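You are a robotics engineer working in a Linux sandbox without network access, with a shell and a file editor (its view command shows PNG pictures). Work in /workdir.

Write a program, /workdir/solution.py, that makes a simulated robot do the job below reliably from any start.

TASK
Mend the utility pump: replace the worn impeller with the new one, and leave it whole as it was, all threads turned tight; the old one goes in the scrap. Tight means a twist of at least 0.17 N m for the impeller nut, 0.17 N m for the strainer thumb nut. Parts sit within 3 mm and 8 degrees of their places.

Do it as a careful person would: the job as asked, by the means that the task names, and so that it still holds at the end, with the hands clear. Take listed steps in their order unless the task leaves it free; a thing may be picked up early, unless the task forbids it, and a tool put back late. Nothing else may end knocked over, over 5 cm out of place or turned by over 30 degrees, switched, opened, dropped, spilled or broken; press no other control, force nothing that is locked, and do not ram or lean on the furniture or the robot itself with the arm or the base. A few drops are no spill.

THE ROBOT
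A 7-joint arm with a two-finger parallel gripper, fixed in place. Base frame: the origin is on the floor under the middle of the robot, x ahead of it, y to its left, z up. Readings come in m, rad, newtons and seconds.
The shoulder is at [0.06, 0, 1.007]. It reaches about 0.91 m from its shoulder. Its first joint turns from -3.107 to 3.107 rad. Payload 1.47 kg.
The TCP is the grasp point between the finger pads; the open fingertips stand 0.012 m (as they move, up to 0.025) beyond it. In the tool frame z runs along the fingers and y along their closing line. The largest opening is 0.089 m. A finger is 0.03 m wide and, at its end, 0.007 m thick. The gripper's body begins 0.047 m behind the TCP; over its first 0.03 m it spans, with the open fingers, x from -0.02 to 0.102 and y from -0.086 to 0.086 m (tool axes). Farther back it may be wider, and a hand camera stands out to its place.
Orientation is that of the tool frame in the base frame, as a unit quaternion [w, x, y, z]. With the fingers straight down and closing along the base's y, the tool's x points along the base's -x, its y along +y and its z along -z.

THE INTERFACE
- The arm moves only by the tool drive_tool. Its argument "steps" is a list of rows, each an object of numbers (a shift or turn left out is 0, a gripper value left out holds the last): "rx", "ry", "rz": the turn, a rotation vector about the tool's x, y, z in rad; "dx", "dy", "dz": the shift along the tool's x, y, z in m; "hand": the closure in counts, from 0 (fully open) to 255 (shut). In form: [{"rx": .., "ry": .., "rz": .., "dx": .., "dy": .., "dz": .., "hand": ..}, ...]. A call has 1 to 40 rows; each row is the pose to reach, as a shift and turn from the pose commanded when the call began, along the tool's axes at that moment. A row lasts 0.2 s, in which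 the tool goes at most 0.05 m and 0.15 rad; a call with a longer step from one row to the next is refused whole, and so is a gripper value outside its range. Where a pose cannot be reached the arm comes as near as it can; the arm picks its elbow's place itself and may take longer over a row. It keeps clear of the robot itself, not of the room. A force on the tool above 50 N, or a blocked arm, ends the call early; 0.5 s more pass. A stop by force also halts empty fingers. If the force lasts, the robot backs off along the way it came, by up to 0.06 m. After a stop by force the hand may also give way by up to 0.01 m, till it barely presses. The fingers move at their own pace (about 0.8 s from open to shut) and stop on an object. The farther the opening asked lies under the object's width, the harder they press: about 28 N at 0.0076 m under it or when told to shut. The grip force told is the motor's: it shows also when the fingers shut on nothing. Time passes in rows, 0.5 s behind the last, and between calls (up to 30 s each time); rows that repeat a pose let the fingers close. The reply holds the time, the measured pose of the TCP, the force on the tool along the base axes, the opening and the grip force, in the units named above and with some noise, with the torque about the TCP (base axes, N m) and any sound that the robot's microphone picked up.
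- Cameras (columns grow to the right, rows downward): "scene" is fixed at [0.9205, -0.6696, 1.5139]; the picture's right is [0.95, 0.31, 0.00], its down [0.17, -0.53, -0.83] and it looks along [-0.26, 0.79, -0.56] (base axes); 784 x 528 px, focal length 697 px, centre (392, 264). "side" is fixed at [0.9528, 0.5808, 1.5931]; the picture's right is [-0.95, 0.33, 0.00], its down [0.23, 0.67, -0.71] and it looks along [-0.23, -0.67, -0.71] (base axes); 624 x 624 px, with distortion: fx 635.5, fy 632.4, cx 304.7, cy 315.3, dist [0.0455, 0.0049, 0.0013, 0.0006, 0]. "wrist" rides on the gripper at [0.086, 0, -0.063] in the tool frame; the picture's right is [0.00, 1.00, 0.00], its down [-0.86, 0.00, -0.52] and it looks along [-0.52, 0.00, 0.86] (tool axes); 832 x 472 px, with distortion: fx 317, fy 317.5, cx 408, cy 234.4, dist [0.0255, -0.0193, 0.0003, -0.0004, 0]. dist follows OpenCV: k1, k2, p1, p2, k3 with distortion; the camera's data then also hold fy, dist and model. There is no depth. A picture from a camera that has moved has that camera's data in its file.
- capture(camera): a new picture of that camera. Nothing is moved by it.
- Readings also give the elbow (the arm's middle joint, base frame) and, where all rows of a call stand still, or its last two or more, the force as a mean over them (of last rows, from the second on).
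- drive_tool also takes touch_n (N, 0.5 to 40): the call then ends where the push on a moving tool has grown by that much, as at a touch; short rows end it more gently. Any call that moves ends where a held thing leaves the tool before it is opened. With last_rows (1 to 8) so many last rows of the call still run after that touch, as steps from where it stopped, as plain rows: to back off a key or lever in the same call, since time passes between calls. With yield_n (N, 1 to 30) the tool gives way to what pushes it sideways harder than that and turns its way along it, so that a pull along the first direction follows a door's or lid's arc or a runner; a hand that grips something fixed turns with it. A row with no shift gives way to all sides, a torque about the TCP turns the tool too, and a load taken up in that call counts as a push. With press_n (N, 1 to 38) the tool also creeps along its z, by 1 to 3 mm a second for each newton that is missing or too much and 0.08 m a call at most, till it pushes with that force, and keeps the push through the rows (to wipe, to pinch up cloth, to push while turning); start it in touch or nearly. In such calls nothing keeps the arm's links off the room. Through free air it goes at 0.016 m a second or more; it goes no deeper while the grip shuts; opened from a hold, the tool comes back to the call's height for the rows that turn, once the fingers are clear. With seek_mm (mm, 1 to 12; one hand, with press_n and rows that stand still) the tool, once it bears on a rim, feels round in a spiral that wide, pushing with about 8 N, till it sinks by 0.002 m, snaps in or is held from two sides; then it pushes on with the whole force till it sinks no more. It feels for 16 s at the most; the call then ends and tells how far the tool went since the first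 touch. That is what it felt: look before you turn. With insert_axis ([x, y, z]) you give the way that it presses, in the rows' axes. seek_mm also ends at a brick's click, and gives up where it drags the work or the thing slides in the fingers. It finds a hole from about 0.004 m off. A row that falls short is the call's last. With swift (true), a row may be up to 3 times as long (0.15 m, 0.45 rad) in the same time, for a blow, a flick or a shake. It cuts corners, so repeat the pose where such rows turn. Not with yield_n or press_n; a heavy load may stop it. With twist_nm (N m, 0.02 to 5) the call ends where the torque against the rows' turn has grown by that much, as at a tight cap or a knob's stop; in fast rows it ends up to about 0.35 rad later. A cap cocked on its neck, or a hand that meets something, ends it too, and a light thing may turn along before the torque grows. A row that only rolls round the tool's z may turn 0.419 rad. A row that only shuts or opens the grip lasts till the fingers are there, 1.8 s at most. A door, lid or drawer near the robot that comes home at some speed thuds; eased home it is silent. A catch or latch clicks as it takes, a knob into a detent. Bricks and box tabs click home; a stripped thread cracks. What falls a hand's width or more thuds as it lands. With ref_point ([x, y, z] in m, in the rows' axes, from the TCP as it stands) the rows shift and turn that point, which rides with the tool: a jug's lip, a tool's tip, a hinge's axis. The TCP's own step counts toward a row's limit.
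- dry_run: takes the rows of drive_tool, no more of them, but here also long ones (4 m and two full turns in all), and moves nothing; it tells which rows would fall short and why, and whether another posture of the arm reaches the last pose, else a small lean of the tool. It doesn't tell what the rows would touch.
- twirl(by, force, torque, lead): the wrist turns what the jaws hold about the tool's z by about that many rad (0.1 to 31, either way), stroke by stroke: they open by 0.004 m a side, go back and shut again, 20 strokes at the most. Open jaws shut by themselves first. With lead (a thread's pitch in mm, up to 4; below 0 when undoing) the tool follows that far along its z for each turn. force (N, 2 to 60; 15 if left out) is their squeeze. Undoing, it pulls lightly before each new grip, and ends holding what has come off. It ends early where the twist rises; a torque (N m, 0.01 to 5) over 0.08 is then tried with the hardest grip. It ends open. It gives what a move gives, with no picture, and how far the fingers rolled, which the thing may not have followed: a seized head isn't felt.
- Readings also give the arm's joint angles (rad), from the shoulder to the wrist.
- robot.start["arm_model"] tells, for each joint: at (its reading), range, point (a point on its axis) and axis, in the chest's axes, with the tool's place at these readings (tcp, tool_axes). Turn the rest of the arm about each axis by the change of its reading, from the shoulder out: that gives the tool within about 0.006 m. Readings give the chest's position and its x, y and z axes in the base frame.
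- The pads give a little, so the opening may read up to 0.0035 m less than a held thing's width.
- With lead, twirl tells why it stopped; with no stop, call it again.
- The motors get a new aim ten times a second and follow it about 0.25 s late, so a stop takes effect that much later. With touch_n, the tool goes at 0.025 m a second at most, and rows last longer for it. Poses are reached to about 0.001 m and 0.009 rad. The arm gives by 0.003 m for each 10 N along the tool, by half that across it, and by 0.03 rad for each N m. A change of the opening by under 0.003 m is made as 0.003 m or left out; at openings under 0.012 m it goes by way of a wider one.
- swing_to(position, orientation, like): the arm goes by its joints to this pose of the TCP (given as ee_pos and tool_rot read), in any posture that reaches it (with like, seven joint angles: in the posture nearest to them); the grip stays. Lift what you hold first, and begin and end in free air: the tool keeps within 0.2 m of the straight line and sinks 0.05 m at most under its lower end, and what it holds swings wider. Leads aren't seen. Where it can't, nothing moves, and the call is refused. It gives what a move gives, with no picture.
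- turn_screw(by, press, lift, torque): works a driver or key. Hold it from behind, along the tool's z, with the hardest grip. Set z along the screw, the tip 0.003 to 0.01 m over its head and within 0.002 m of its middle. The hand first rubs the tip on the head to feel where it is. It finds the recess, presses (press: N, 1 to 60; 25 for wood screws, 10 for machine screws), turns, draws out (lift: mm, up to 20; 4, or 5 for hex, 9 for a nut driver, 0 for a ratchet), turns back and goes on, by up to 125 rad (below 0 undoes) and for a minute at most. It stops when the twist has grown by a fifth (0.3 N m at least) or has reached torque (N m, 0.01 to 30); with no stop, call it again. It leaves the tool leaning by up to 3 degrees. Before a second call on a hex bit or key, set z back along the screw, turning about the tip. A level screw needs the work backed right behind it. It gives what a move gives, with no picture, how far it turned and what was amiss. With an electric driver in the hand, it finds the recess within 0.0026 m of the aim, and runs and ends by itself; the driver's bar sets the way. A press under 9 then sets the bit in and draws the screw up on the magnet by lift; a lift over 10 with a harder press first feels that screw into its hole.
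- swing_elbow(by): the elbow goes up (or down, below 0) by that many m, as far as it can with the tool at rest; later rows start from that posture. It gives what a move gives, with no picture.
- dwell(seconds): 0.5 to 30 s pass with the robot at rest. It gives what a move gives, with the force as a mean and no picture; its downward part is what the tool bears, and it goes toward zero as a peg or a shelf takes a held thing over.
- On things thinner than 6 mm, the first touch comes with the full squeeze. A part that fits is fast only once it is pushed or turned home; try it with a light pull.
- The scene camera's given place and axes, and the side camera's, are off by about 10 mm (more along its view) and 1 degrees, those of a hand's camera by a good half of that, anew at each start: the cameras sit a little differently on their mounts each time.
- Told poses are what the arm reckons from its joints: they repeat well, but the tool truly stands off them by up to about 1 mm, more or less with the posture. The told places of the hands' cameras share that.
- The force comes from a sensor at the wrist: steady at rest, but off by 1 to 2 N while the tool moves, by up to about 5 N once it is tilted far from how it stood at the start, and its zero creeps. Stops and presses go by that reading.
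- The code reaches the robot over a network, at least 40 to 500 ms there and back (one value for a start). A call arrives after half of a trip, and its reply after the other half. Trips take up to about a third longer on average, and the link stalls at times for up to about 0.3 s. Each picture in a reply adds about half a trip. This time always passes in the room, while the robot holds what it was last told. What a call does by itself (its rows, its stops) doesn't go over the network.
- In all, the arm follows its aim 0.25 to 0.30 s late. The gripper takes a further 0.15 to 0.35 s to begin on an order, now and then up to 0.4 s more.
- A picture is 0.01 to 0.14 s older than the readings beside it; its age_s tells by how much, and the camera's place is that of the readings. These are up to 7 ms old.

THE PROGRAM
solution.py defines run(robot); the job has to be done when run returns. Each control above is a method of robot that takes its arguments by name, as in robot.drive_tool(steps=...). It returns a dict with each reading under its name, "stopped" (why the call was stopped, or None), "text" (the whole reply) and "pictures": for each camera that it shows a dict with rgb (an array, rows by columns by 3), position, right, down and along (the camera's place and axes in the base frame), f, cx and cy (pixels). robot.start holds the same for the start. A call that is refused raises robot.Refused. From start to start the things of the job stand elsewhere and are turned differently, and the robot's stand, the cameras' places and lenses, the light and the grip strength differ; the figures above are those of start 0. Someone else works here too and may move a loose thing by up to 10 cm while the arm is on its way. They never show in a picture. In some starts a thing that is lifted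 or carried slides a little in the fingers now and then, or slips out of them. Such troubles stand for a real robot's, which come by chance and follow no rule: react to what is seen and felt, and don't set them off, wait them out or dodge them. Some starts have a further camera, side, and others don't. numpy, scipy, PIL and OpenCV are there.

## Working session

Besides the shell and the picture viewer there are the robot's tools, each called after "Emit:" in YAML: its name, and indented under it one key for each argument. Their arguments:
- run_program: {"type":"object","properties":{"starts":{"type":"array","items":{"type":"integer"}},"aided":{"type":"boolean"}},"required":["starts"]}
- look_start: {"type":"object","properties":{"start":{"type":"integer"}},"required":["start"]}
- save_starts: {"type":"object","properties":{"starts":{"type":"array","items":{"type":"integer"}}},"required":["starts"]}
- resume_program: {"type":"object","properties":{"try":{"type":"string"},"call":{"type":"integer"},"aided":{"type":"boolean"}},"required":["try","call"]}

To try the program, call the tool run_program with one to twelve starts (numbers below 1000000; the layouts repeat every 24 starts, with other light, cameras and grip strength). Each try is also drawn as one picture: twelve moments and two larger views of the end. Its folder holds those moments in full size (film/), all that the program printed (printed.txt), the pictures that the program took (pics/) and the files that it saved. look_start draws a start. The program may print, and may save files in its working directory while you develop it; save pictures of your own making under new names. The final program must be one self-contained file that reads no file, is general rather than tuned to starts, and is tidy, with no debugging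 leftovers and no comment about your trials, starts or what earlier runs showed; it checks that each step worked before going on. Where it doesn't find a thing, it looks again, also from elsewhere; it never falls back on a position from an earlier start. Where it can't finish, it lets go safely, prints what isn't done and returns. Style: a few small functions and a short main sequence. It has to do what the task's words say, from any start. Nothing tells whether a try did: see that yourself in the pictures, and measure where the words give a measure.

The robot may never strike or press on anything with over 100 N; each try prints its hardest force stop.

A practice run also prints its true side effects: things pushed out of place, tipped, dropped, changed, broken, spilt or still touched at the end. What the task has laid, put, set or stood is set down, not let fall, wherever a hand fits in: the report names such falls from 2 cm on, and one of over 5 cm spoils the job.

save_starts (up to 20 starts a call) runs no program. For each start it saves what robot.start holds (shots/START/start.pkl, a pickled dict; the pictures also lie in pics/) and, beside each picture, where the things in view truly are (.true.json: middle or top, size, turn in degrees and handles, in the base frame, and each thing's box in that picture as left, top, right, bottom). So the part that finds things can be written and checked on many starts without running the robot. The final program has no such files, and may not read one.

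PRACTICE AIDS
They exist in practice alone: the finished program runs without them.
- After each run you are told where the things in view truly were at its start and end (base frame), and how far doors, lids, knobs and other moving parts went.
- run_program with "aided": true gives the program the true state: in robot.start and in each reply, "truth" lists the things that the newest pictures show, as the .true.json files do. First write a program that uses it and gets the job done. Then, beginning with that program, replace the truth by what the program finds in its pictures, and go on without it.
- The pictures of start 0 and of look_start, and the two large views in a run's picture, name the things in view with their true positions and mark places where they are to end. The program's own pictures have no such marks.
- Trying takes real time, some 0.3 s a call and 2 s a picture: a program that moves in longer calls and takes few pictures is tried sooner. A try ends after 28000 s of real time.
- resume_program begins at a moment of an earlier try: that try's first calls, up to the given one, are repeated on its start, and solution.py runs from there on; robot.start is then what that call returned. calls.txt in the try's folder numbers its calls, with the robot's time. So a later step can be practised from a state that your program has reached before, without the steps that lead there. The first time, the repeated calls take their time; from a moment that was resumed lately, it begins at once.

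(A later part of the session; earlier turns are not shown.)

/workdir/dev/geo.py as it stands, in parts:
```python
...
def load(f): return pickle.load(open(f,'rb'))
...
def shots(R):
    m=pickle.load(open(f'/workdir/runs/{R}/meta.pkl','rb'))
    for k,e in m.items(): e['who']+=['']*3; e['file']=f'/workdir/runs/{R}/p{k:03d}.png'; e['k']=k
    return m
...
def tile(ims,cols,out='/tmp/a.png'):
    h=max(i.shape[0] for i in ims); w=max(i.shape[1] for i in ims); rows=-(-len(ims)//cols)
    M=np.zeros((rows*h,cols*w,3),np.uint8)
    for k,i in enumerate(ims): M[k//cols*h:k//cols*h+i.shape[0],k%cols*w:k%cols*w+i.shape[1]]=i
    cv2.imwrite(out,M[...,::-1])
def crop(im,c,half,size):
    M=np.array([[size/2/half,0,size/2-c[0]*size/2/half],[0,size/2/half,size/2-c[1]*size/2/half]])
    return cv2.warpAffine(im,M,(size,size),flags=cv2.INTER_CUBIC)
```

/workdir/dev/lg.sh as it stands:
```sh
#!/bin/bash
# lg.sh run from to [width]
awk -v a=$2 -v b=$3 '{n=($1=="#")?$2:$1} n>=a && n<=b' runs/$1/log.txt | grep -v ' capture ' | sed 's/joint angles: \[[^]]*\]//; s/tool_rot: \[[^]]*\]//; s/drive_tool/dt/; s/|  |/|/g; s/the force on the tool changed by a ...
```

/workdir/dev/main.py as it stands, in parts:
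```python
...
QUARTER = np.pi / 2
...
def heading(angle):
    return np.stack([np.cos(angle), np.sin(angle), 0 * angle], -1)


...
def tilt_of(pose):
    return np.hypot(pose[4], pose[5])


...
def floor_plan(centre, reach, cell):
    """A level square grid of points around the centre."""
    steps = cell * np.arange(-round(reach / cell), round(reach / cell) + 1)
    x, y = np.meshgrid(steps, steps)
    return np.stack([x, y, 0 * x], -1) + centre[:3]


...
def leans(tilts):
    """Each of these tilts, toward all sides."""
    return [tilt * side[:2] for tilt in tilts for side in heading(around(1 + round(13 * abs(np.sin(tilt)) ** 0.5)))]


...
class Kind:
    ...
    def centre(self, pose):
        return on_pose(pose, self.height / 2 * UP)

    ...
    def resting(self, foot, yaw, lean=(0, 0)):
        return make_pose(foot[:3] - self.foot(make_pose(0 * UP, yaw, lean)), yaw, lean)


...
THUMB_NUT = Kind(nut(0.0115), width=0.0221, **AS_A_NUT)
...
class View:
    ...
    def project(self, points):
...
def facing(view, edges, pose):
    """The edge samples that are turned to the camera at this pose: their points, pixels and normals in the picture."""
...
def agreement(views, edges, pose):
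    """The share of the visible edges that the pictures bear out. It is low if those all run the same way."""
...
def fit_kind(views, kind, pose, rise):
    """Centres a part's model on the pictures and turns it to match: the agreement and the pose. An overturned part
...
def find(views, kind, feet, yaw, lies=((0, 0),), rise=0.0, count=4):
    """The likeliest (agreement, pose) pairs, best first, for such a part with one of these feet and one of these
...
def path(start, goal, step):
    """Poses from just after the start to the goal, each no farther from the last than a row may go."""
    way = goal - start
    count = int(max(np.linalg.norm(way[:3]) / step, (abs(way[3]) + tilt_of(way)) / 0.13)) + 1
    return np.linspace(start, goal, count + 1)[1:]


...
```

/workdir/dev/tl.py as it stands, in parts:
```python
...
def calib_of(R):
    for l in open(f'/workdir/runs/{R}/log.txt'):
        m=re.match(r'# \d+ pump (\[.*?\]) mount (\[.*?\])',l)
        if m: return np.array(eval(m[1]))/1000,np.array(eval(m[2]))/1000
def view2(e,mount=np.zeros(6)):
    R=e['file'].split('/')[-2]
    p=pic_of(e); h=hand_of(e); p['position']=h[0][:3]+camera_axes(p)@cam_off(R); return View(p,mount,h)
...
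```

```bash
cd /workdir; sed -i "s/| grep -v ' capture '/| grep -v ' capture \\\\| dry_run '/" dev/lg.sh; dev/lg.sh 015_start24 1 140 260
```

```text
1 dt [] resumed  :: t: 268.2 | [0.3294, 0.3359, 0.9698] | force: [0.0, -0.2, -0.4] |  width: 0.0392 | force: 0.0 | 
2 dt [] move<rise  :: t: 270.0 | [0.3298, 0.3356, 1.0698] | force: [0.1, 0.1, -0.5] |  width: 0.0392 | force: 0.2 | 
3 dt [] set_fingers<survey  :: t: 271.5 | [0.3297, 0.3357, 1.0696] | force: [0.0, 0.0, -0.5] |  width: 0.0872 | force: 0.1 | 
4 dt [] move<survey  :: t: 273.3 | [0.5306, 0.4162, 1.071] | force: [0.2, 0.4, 0.2] |  width: 0.0872 | force: 0.1 | 
6 dt [] move<survey  :: t: 275.9 | [0.5939, 0.0988, 1.0702] | force: [-0.2, -0.5, -0.3] |  width: 0.0872 | force: 0.0 | 
8 dt [] move<search<locate_tray<survey  :: t: 277.8 | [0.7501, 0.0832, 1.0018] | force: [0.2, -0.3, 0.1] |  width: 0.0872 | force: 0.0 | 
10 dt [new impeller] move<travel<look_at<locate  :: t: 280.0 | [0.6494, 0.057, 0.9692] | force: [-0.1, -0.6, -0.2] |  width: 0.0872 | force: 0.0 | 
# 11 confirm NONE at [650.2, 55.7, 740.1] y-45 t0@-90 :: 0.10 [648.5, 59.8, 740.1] y-38 t0@-90 / 0.00 None true-est [-83.2, 32.3, -0.1] tilt 0
12 dt [new impeller] move<travel<look_at<suspects  :: t: 284.4 | [0.6507, 0.0555, 0.9699] | force: [0.1, -0.2, -0.3] |  width: 0.0872 | force: 0.1 | 
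14 dt [new impeller] move<travel<look_at<inspect  :: t: 289.7 | [0.6011, 0.0729, 0.9703] | force: [-0.1, 0.0, -0.4] |  width: 0.0872 | force: 0.1 | 
15 dt [new impeller] move<travel<look_at<inspect  :: t: 293.0 | [0.5661, 0.0865, 0.9693] | force: [0.5, -0.4, -0.2] |  width: 0.0872 | force: 0.0 | 
17 dt [new impeller] move<travel<look_at<inspect  :: t: 297.8 | [0.5668, 0.0865, 0.97] | force: [0.1, -0.2, -0.2] |  width: 0.0872 | force: 0.0 | 
18 dt [new impeller] move<travel<look_at<inspect  :: t: 301.9 | [0.5662, 0.0857, 0.9701] | force: [0.1, 0.0, -0.3] |  width: 0.0872 | force: 0.1 | 
20 dt [new impeller] move<travel<look_at<inspect  :: t: 304.8 | [0.5665, 0.086, 0.9704] | force: [0.1, -0.1, -0.5] |  width: 0.0872 | force: 0.1 | 
# 21 inspect new impeller at [566.4, 86.1, 740.1] -> [566.2, 86.8, 740.1] y-43 t0@-90 :: 0.65 [566.4, 86.1, 740.1] y-43 t0@-90 / 0.69 [566.2, 86.8, 740.1] y-43 t0@-90 true-est [0.8, 1.2, -0.1] tilt 0
22 dt [left thumb nut] move<travel<look_at<locate  :: t: 310.2 | [0.3282, 0.3351, 0.9708] | force: [0.1, 0.0, -0.5] |  width: 0.0872 | force: 0.0 | 
# 23 confirm ok at [329.0, 335.0, 740.1] y0 t0@-90 :: 0.73 [328.5, 335.1, 740.1] y0 t0@-90 / 0.58 [328.5, 334.7, 754.1] y0 t180@-90 true-est [0.5, 0.9, -0.1] tilt 0
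# 24 choose left thumb nut cost 0.00 crowd 0.00 [328.5, 322.7, 766.6] y90 t60@-90 regrip -26
25 dt [left thumb nut] set_fingers<reach_for<tip_over  :: t: 312.1 | [0.3284, 0.3349, 0.9705] | force: [0.1, -0.1, -0.5] |  width: 0.0392 | force: 0.0 | 
26 dt [left thumb nut] move<travel<reach_for<tip_over  :: t: 314.5 | [0.3288, 0.3231, 0.8366] | force: [-0.2, -0.1, -0.2] |  width: 0.0392 | force: 0.1 | 
27 dt [left thumb nut] feel<reach_for<tip_over  :: t: 315.3 | [0.3286, 0.3229, 0.8365] | force: [-0.3, 0.1, -0.2] |  width: 0.0392 | force: 0.1 | 
# 28 confirm ok at [328.5, 335.1, 740.1] y0 t0@-90 :: 0.64 [328.5, 334.8, 740.1] y0 t0@-90 / 0.52 [328.6, 335.2, 754.1] y0 t180@-90 true-est [0.5, 1.2, -0.1] tilt 0
29 dt [left thumb nut] feel<reach_for<tip_over  :: t: 317.9 | [0.3288, 0.3226, 0.7912] | force: [-0.4, 0.1, 0.0] |  width: 0.0392 | force: 0.1 | 
# 30 confirm ok at [328.5, 334.8, 740.1] y0 t0@-90 :: 0.61 [328.6, 334.7, 740.1] y0 t0@-90 / 0.47 [328.7, 335.1, 754.1] y0 t180@-90 true-est [0.4, 1.3, -0.1] tilt 0
31 dt [left thumb nut] feel<reach_for<tip_over  :: t: 319.7 | [0.3281, 0.3219, 0.7668] | force: [-0.2, 0.2, -0.2] |  width: 0.0392 | force: 0.1 | 
32 dt [left thumb nut] set_fingers<take<tip_over  :: t: 320.9 | [0.3282, 0.3219, 0.7669] | force: [-0.2, 0.2, 0.1] |  width: 0.0236 | force: 28.4 | 
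# 33 choose left thumb nut cost 0.02 crowd 3.06 [511.5, 340.1, 766.1] y75 t26@75 regrip None
34 dt [left thumb nut] move<rise<travel<set_down  :: t: 322.8 | [0.3286, 0.3221, 0.835] | force: [-0.5, 0.1, -0.7] |  width: 0.0236 | force: 27.9 | 
35 dt [left thumb nut] move<travel<set_down<tip_over  :: t: 326.2 | [0.5117, 0.3398, 0.8342] | force: [0.4, -0.2, -0.7] |  width: 0.0236 | force: 28.3 | 
36 dt [left thumb nut] move<set_down<tip_over  :: t: 326.9 | [0.5114, 0.3404, 0.8212] | force: [-0.3, 0.1, -0.9] |  width: 0.0236 | force: 28.0 | 
37 dt [left thumb nut] feel<set_down<tip_over  :: t: 330.0 | [0.5115, 0.3399, 0.7693] | force: [-0.4, 0.0, 0.0] |  width: 0.0236 | force: 27.8 | stopped in row 2: touch
38 dt [left thumb nut] set_fingers<set_down<tip_over  :: t: 331.1 | [0.5115, 0.3398, 0.7692] | force: [-0.2, 0.1, -0.6] |  width: 0.0396 | force: 0.0 | 
39 dt [left thumb nut] move<rise<set_down<tip_over  :: t: 332.5 | [0.5112, 0.3403, 0.8364] | force: [0.2, -0.5, -0.9] |  width: 0.0396 | force: 0.0 | 
40 dt [left thumb nut] move<rise<locate<tip_over  :: t: 334.7 | [0.5114, 0.3405, 0.97] | force: [-0.2, -0.1, -0.7] |  width: 0.0396 | force: 0.0 | 
41 dt [left thumb nut] move<travel<look_at<locate  :: t: 336.1 | [0.5083, 0.3324, 0.97] | force: [-0.1, 0.3, -0.7] |  width: 0.0396 | force: 0.0 | 
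# 42 confirm NONE at [509.2, 331.6, 740.1] y-15 t0@-90 :: 0.39 [507.2, 324.0, 740.1] y-15 t0@-90 / 0.47 [509.5, 332.1, 751.6] y-15 t88@-103 true-est [-2.2, -8.6, 3.9] tilt 90
43 dt [left thumb nut] set_fingers<locate<tip_over  :: t: 337.7 | [0.509, 0.3308, 0.9702] | force: [-0.2, 0.1, -0.7] |  width: 0.0876 | force: 0.0 | 
44 dt [left thumb nut] move<travel<look_at<suspects  :: t: 340.3 | [0.5094, 0.3324, 0.9702] | force: [-0.3, -0.1, -0.3] |  width: 0.0876 | force: 0.1 | 
46 dt [left thumb nut] move<travel<look_at<inspect  :: t: 344.1 | [0.5094, 0.3315, 0.9697] | force: [-0.1, -0.1, -0.7] |  width: 0.0876 | force: 0.1 | 
48 dt [left thumb nut] move<travel<look_at<inspect  :: t: 347.1 | [0.5092, 0.3321, 0.9701] | force: [0.1, -0.7, -0.3] |  width: 0.0876 | force: 0.0 | 
50 dt [left thumb nut] move<travel<look_at<inspect  :: t: 351.8 | [0.5089, 0.3317, 0.9699] | force: [-0.3, -0.3, -0.7] |  width: 0.0876 | force: 0.1 | 
51 dt [left thumb nut] move<travel<look_at<inspect  :: t: 355.7 | [0.5092, 0.3318, 0.9699] | force: [-0.1, -0.2, -0.7] |  width: 0.0876 | force: 0.0 | 
# 52 inspect left thumb nut at [509.2, 331.6, 740.1] -> None :: 0.48 [505.6, 315.3, 751.6] y-15 t92@77 / 0.44 [507.5, 324.8, 757.1] y-15 t180@-90 true-est [-2.2, -8.6, 3.9] tilt 90
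53 dt [left thumb nut] move<travel<look_at<suspects  :: t: 363.2 | [0.4942, 0.3154, 0.9701] | force: [-0.5, -0.1, -0.6] |  width: 0.0876 | force: 0.0 | 
54 dt [left thumb nut] move<travel<look_at<suspects  :: t: 367.8 | [0.4785, 0.2996, 0.9706] | force: [-0.4, -0.1, -0.8] |  width: 0.0876 | force: 0.1 | 
56 dt [left thumb nut] move<travel<look_at<suspects  :: t: 371.0 | [0.5769, 0.3971, 0.9696] | force: [-0.5, -0.4, -0.7] |  width: 0.0876 | force: 0.1 | 
58 dt [left thumb nut] move<rise<travel<look_at  :: t: 373.0 | [0.5768, 0.397, 0.9999] | force: [-0.1, 0.0, -0.9] |  width: 0.0876 | force: 0.1 | 
59 dt [left thumb nut] move<travel<look_at<suspects  :: t: 376.6 | [0.6291, 0.2464, 0.9998] | force: [-0.2, -0.3, -0.8] |  width: 0.0876 | force: 0.0 | 
61 dt [left thumb nut] move<travel<look_at<suspects  :: t: 382.2 | [0.4935, 0.1617, 0.9706] | force: [-0.2, 0.1, -0.4] |  width: 0.0876 | force: 0.1 | 
63 dt [left thumb nut] move<travel<look_at<suspects  :: t: 387.9 | [0.4141, 0.2524, 0.9709] | force: [-0.2, -0.1, -0.5] |  width: 0.0876 | force: 0.1 | 
64 dt [left thumb nut] move<travel<look_at<suspects  :: t: 392.4 | [0.3363, 0.3432, 0.9701] | force: [-0.1, -0.1, -0.7] |  width: 0.0876 | force: 0.0 | 
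65 dt [left thumb nut] move<travel<look_at<suspects  :: t: 393.4 | [0.3272, 0.3535, 0.9697] | force: [0.0, -0.3, -0.7] |  width: 0.0876 | force: 0.1 | 
67 dt [left thumb nut] move<rise<travel<look_at  :: t: 395.6 | [0.3264, 0.3524, 1.049] | force: [-0.3, -0.3, -0.8] |  width: 0.0876 | force: 0.1 | 
68 dt [left thumb nut] move<travel<look_at<suspects  :: t: 399.7 | [0.7154, 0.3829, 1.0496] | force: [0.1, -0.3, -0.3] |  width: 0.0876 | force: 0.0 | 
70 dt [left thumb nut] move<travel<look_at<suspects  :: t: 403.1 | [0.5241, 0.5484, 1.0471] | force: [0.0, -0.2, -0.4] |  width: 0.0876 | force: 0.0 | 
72 dt [left thumb nut] move<travel<look_at<suspects  :: t: 408.4 | [0.5834, 0.2421, 0.9947] | force: [-0.1, -0.2, -0.6] |  width: 0.0876 | force: 0.0 | 
73 dt [left thumb nut] move<travel<look_at<suspects  :: t: 411.0 | [0.6107, 0.0872, 0.9702] | force: [-0.4, -0.1, -1.0] |  width: 0.0876 | force: 0.1 | 
75 dt [left thumb nut] move<rise<travel<look_at  :: t: 413.6 | [0.6113, 0.0886, 1.0607] | force: [-0.2, 0.1, -0.8] |  width: 0.0876 | force: 0.1 | 
76 dt [left thumb nut] move<travel<look_at<suspects  :: t: 418.1 | [0.7884, 0.2626, 1.058] | force: [0.0, -0.2, -0.6] |  width: 0.0876 | force: 0.0 | 
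78 dt [left thumb nut] move<rise<travel<look_at  :: t: 419.7 | [0.7883, 0.2629, 1.0625] | force: [0.2, -0.2, -0.6] |  width: 0.0876 | force: 0.1 | 
79 dt [left thumb nut] move<travel<look_at<suspects  :: t: 422.3 | [0.7425, 0.1336, 1.0628] | force: [-0.6, -0.5, -0.6] |  width: 0.0876 | force: 0.1 | 
81 dt [left thumb nut] move<travel<look_at<suspects  :: t: 425.7 | [0.5929, -0.0712, 0.9706] | force: [-0.3, 0.1, -0.6] |  width: 0.0876 | force: 0.0 | 
83 dt [left thumb nut] move<rise<travel<look_at  :: t: 428.1 | [0.5929, -0.0723, 1.0506] | force: [-0.1, -0.3, -0.6] |  width: 0.0876 | force: 0.0 | 
84 dt [left thumb nut] move<travel<look_at<inspect  :: t: 431.7 | [0.6794, 0.3037, 1.0527] | force: [-0.1, -0.4, -0.6] |  width: 0.0876 | force: 0.1 | 
86 dt [left thumb nut] move<travel<look_at<inspect  :: t: 435.4 | [0.678, 0.3046, 1.0513] | force: [-0.2, -0.4, -0.6] |  width: 0.0876 | force: 0.0 | 
88 dt [left thumb nut] move<travel<look_at<inspect  :: t: 438.3 | [0.6782, 0.3043, 1.0502] | force: [0.2, -0.3, -0.2] |  width: 0.0876 | force: 0.0 | 
# 89 inspect left thumb nut at [678.4, 304.2, 780.1] -> None :: 0.24 [675.3, 330.8, 751.6] y-15 t91@-117 / 0.25 [671.6, 296.9, 823.8] y-15 t92@62 true-est [-49.4, -57.2, 93.9] tilt 0
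90 dt [left thumb nut] move<travel<look_at<inspect  :: t: 447.2 | [0.6127, 0.3413, 1.0493] | force: [0.0, -0.6, -0.4] |  width: 0.0876 | force: 0.2 | 
92 dt [left thumb nut] move<travel<look_at<inspect  :: t: 450.8 | [0.6121, 0.3422, 1.0508] | force: [0.0, -0.5, -0.4] |  width: 0.0876 | force: 0.0 | 
94 dt [left thumb nut] move<travel<look_at<inspect  :: t: 454.5 | [0.6123, 0.3419, 1.0511] | force: [0.1, -0.4, -0.6] |  width: 0.0876 | force: 0.0 | 
# 95 inspect left thumb nut at [612.2, 341.4, 749.0] -> None :: 0.31 [617.4, 362.0, 761.6] y-15 t82@-39 / 0.40 [617.6, 360.5, 749.0] y-15 t90@-41 true-est [-105.2, -18.4, -5.0] tilt 90
96 dt [left thumb nut] move<travel<look_at<inspect  :: t: 459.6 | [0.5669, 0.0814, 0.9706] | force: [0.0, -0.3, -0.3] |  width: 0.0876 | force: 0.1 | 
98 dt [left thumb nut] move<travel<look_at<inspect  :: t: 464.3 | [0.5686, 0.0808, 0.9702] | force: [-0.6, -0.4, -0.3] |  width: 0.0876 | force: 0.0 | 
99 dt [left thumb nut] move<travel<look_at<inspect  :: t: 468.6 | [0.5682, 0.0827, 0.9706] | force: [0.0, -0.2, -0.6] |  width: 0.0876 | force: 0.0 | 
101 dt [left thumb nut] move<travel<look_at<inspect  :: t: 471.6 | [0.568, 0.0812, 0.9699] | force: [-0.1, -0.7, -0.3] |  width: 0.0876 | force: 0.0 | 
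# 102 inspect left thumb nut at [568.0, 82.0, 766.1] -> [567.2, 84.9, 752.1] y-15 t9@-245 :: 0.32 [565.6, 85.6, 780.1] y-15 t180@-90 / 0.64 [567.2, 84.9, 752.1] y-15 t9@-245 true-est [0.3, 2.1, -6.0] tilt 0
# 103 choose left thumb nut cost 0.00 crowd 3.17 [574.3, 76.8, 776.7] y130 t60@-50 regrip -26
104 dt [left thumb nut] set_fingers<reach_for<tip_over  :: t: 478.2 | [0.5679, 0.0816, 0.9698] | force: [-0.1, -0.7, -0.5] |  width: 0.0396 | force: 0.0 | 
105 dt [left thumb nut] move<travel<reach_for<tip_over  :: t: 482.8 | [0.5722, 0.0794, 0.888] | force: [-0.5, -0.3, -0.5] |  width: 0.0396 | force: 0.1 | 
106 dt [left thumb nut] move<travel<reach_for<tip_over  :: t: 485.4 | [0.5745, 0.0759, 0.8471] | force: [-0.5, -0.3, -0.4] |  width: 0.0396 | force: 0.1 | 
107 dt [left thumb nut] feel<reach_for<tip_over  :: t: 486.1 | [0.5741, 0.077, 0.8461] | force: [-0.7, -0.2, -0.4] |  width: 0.0396 | force: 0.0 | 
# 108 confirm ok at [567.2, 84.9, 752.1] y-15 t9@-245 :: 0.69 [566.6, 84.9, 752.1] y-15 t7@77 / 0.62 [566.8, 87.0, 764.2] y-15 t180@-90 true-est [0.2, 2.2, -6.1] tilt 0
109 dt [left thumb nut] feel<reach_for<tip_over  :: t: 488.8 | [0.5751, 0.0775, 0.802] | force: [-1.0, -0.4, -0.8] |  width: 0.0396 | force: 0.1 | 
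# 110 confirm ok at [566.6, 84.9, 752.1] y-15 t7@77 :: 0.62 [567.0, 84.8, 752.1] y-15 t7@-265 / 0.54 [566.4, 87.1, 764.7] y-15 t180@-90 true-est [0.1, 2.4, -6.1] tilt 0
111 dt [left thumb nut] feel<reach_for<tip_over  :: t: 490.6 | [0.576, 0.0783, 0.7782] | force: [-0.6, -0.2, -0.3] |  width: 0.0396 | force: 0.1 | 
112 dt [left thumb nut] set_fingers<take<tip_over  :: t: 492.0 | [0.5762, 0.0784, 0.7771] | force: [-0.8, -0.3, -0.3] |  width: 0.0204 | force: 28.2 | 
# 113 choose left thumb nut cost 0.02 crowd 3.06 [511.5, 340.1, 766.1] y75 t26@75 regrip None
114 dt [left thumb nut] move<rise<travel<set_down  :: t: 494.7 | [0.576, 0.0779, 0.9534] | force: [-0.8, 0.0, -1.5] |  width: 0.0204 | force: 27.8 | 
115 dt [left thumb nut] move<travel<set_down<tip_over  :: t: 499.1 | [0.5112, 0.3399, 0.9533] | force: [-0.4, -0.5, -1.2] |  width: 0.0204 | force: 27.9 | 
116 dt [left thumb nut] move<set_down<tip_over  :: t: 500.6 | [0.5111, 0.3403, 0.82] | force: [-0.3, -0.7, -1.1] |  width: 0.0204 | force: 27.9 | 
117 dt [left thumb nut] feel<set_down<tip_over  :: t: 502.3 | [0.5111, 0.3406, 0.8029] | force: [-0.4, -0.7, -0.4] |  width: 0.0204 | force: 28.0 | stopped in row 1: touch
# 118 choose left thumb nut cost 0.03 crowd 3.06 [468.0, 262.4, 766.1] y105 t26@-255 regrip None
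119 dt [left thumb nut] move<rise<travel<set_down  :: t: 503.6 | [0.5107, 0.3402, 0.8333] | force: [-0.3, -0.7, -1.2] |  width: 0.0204 | force: 27.9 | 
120 dt [left thumb nut] move<travel<set_down<tip_over  :: t: 505.4 | [0.4683, 0.2625, 0.8338] | force: [0.0, -0.5, -1.0] |  width: 0.0204 | force: 27.8 | 
121 dt [left thumb nut] move<set_down<tip_over  :: t: 506.3 | [0.4679, 0.2624, 0.8208] | force: [0.0, -0.5, -0.7] |  width: 0.0204 | force: 28.0 | 
122 dt [left thumb nut] feel<set_down<tip_over  :: t: 508.6 | [0.4681, 0.2611, 0.7887] | force: [0.0, -0.8, -0.9] |  width: 0.0204 | force: 27.7 | stopped in row 2: touch
# 124 choose left thumb nut cost 0.02 crowd 3.18 [492.0, 299.5, 766.1] y75 t26@75 regrip None
125 dt [left thumb nut] move<rise<travel<set_down  :: t: 510.8 | [0.4685, 0.263, 0.8936] | force: [0.0, -0.7, -1.1] |  width: 0.0204 | force: 27.8 | 
126 dt [left thumb nut] move<travel<set_down<tip_over  :: t: 512.5 | [0.4921, 0.2992, 0.8917] | force: [-0.2, -1.0, -1.2] |  width: 0.0204 | force: 27.6 | 
127 dt [left thumb nut] move<set_down<tip_over  :: t: 513.5 | [0.4917, 0.3, 0.8218] | force: [0.1, -0.3, -0.8] |  width: 0.0204 | force: 27.9 | 
128 dt [left thumb nut] feel<set_down<tip_over  :: t: 515.8 | [0.4917, 0.2989, 0.7886] | force: [-0.1, -0.6, 0.0] |  width: 0.0204 | force: 27.4 | stopped in row 2: touch
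# 134 choose left thumb nut cost 0.04 crowd 3.06 [605.7, 404.5, 766.1] y120 t26@-240 regrip None
135 dt [left thumb nut] move<rise<travel<set_down  :: t: 518.2 | [0.4915, 0.2985, 0.8934] | force: [-0.1, -0.6, -1.1] |  width: 0.0204 | force: 27.8 | 
136 dt [left thumb nut] move<travel<set_down<tip_over  :: t: 520.5 | [0.606, 0.4046, 0.8926] | force: [-0.4, -0.5, -0.8] |  width: 0.0204 | force: 27.9 | 
137 dt [left thumb nut] move<set_down<tip_over  :: t: 521.5 | [0.6052, 0.4058, 0.822] | force: [0.0, -0.7, -0.6] |  width: 0.0204 | force: 27.7 | 
138 dt [left thumb nut] feel<set_down<tip_over  :: t: 523.9 | [0.6056, 0.4046, 0.7884] | force: [0.3, -0.7, 0.1] |  width: 0.0204 | force: 28.1 | stopped in row 2: touch
```

View /workdir/runs/015_start24/film.png

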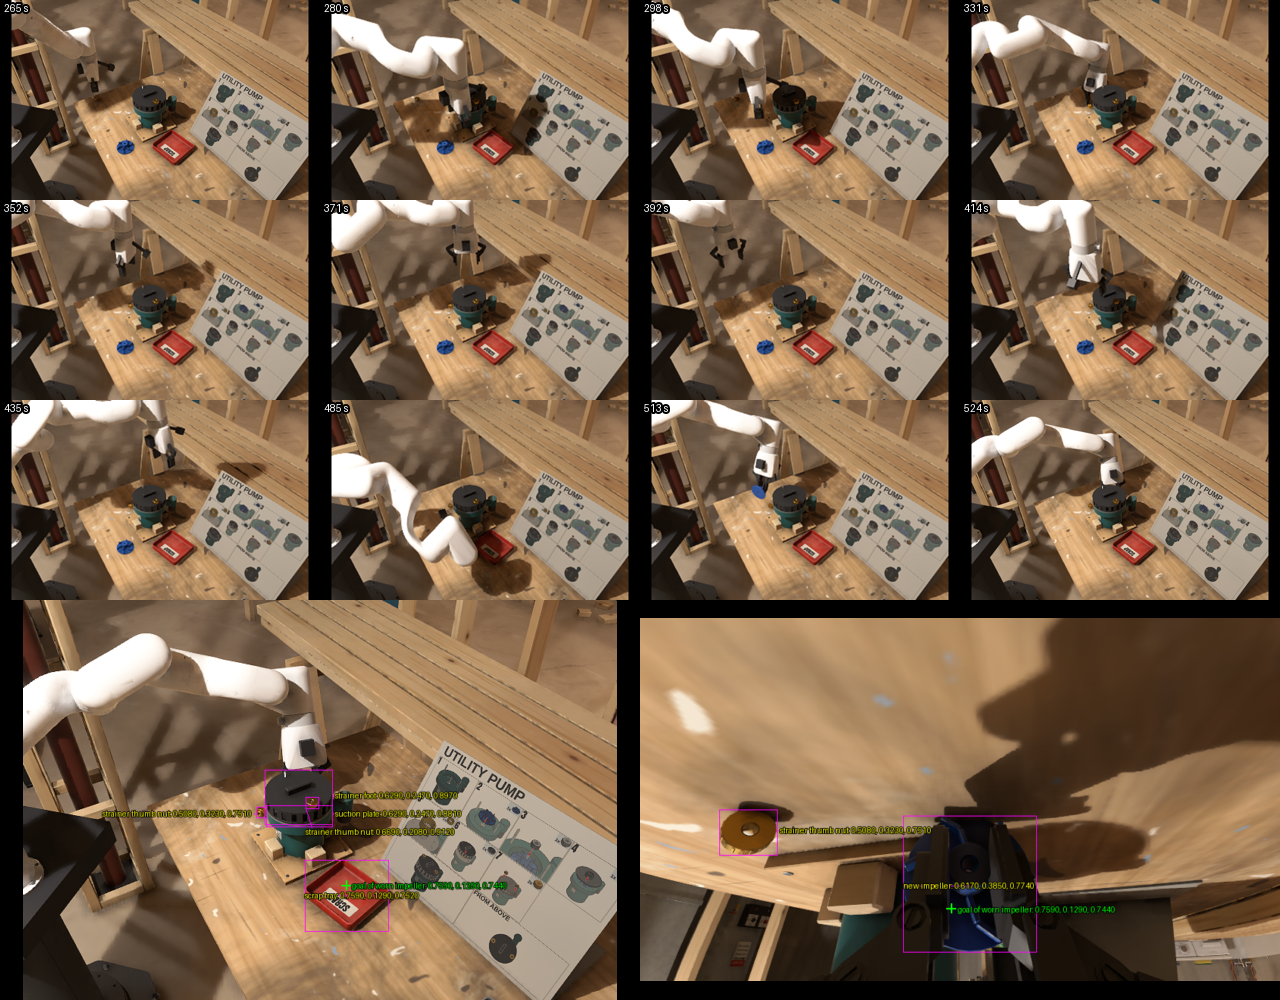

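```bash
cd /workdir/dev && cat >> tl.py <<'EOF'
import os
def _cal(R):
    c=_calib0(R)
    return c if c is not None else _calib0('013_start'+R.split('start')[1])
_calib0=calib_of; calib_of=_cal
_off0=cam_off
def cam_off(R):
    st=load(f'/workdir/runs/{R}/start.pkl') if os.path.exists(f'/workdir/runs/{R}/start.pkl') else {}
    return _off0(R if 'wrist' in st.get('pictures',{}) and _calib0(R) is not None else '013_start'+R.split('start')[1])
def pair(v,k,p,text='',half=0.02):
    d=np.linalg.norm(v.eye-p[:3]); c=v.project(k.centre(p)); half=v.picture['f']*half/d*1.1
    im=crop(v.picture['rgb'],c,half,230); im=(255*(im/max(np.percentile(im,99),40)).clip(0,1)**0.7).astype(np.uint8); raw=im.copy()
    for q in (facing(v,k.edges,p)[1]-c)*115/half+115: cv2.circle(im,(int(q[0]*8),int(q[1]*8)),8,(0,255,0),-1,cv2.LINE_AA,3)
    cv2.putText(im,text,(2,12),0,.4,(255,0,0)); return [raw,im]
EOF
cat > t_side.py <<'EOF'
from tl import *
R='015_start24'; pump,mount=calib_of(R); m=shots(R); k=THUMB_NUT; ims=[]
V=[view2(m[i],mount) for i in (42,45,47,49,52,55,57)]
print([t for t in m[52]['truth'] if 'nut' in t['name']])
feet=floor_plan(np.array([.507,.323,pump[2]]),0.003,0.001)
fits=find(V,k,feet,0,leans([QUARTER]),count=14)
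for s,p in fits[:6]: print('%.2f'%s,k.centre(p)*1e3,np.degrees(tilt_of(p)),np.degrees(np.arctan2(p[5],p[4])))
p=k.resting(np.array([.507,.3225,pump[2]]),0,QUARTER*heading(np.radians(165))[:2])
for sg in (1,-1):
  q=k.resting(np.array([.507,.3225,pump[2]]),0,sg*p[4:]); q=fit_kind(V,k,q,0.002)[1]; print(k.centre(q)*1e3,q[4:])
  for v in V: ims+=pair(v,k,q,'%.2f'%agreement([v],k.edges,q))
  ims+=[ims[0]*0]*2
tile(ims,8)
EOF
python t_side.py
```

```text
[{'name': 'strainer thumb nut', 'centre': [0.507, 0.323, 0.751], 'size': [0.022, 0.022, 0.014], 'yaw': -14.0, 'tilt': 90, 'foot_top_z': [0.735, 0.767]}, {'name': 'strainer thumb nut', 'centre': [0.669, 0.208, 0.912], 'size': [0.022, 0.022, 0.014], 'yaw': -45.0, 'tilt': 0, 'foot_top_z': [0.905, 0.919]}]
0.49 [507.13 322.05 751.36] 91.93272626937188 165.78306362696512
0.49 [507.13 322.06 751.39] 91.73339045637105 164.93285752760582
0.42 [508.06 325.2  751.93] 87.31023973891816 -16.85867076832283
0.42 [507.7  325.27 751.99] 86.78620845385203 -11.483382643800592
0.29 [505.53 321.31 751.52] 90.63266590376489 141.54640960344207
0.28 [508.66 322.27 752.47] 82.87188743592829 -159.84885242434015
[507.13 322.21 752.13] [-1.55  0.39]
[507.76 323.49 748.23] [ 1.56 -0.3 ]
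```

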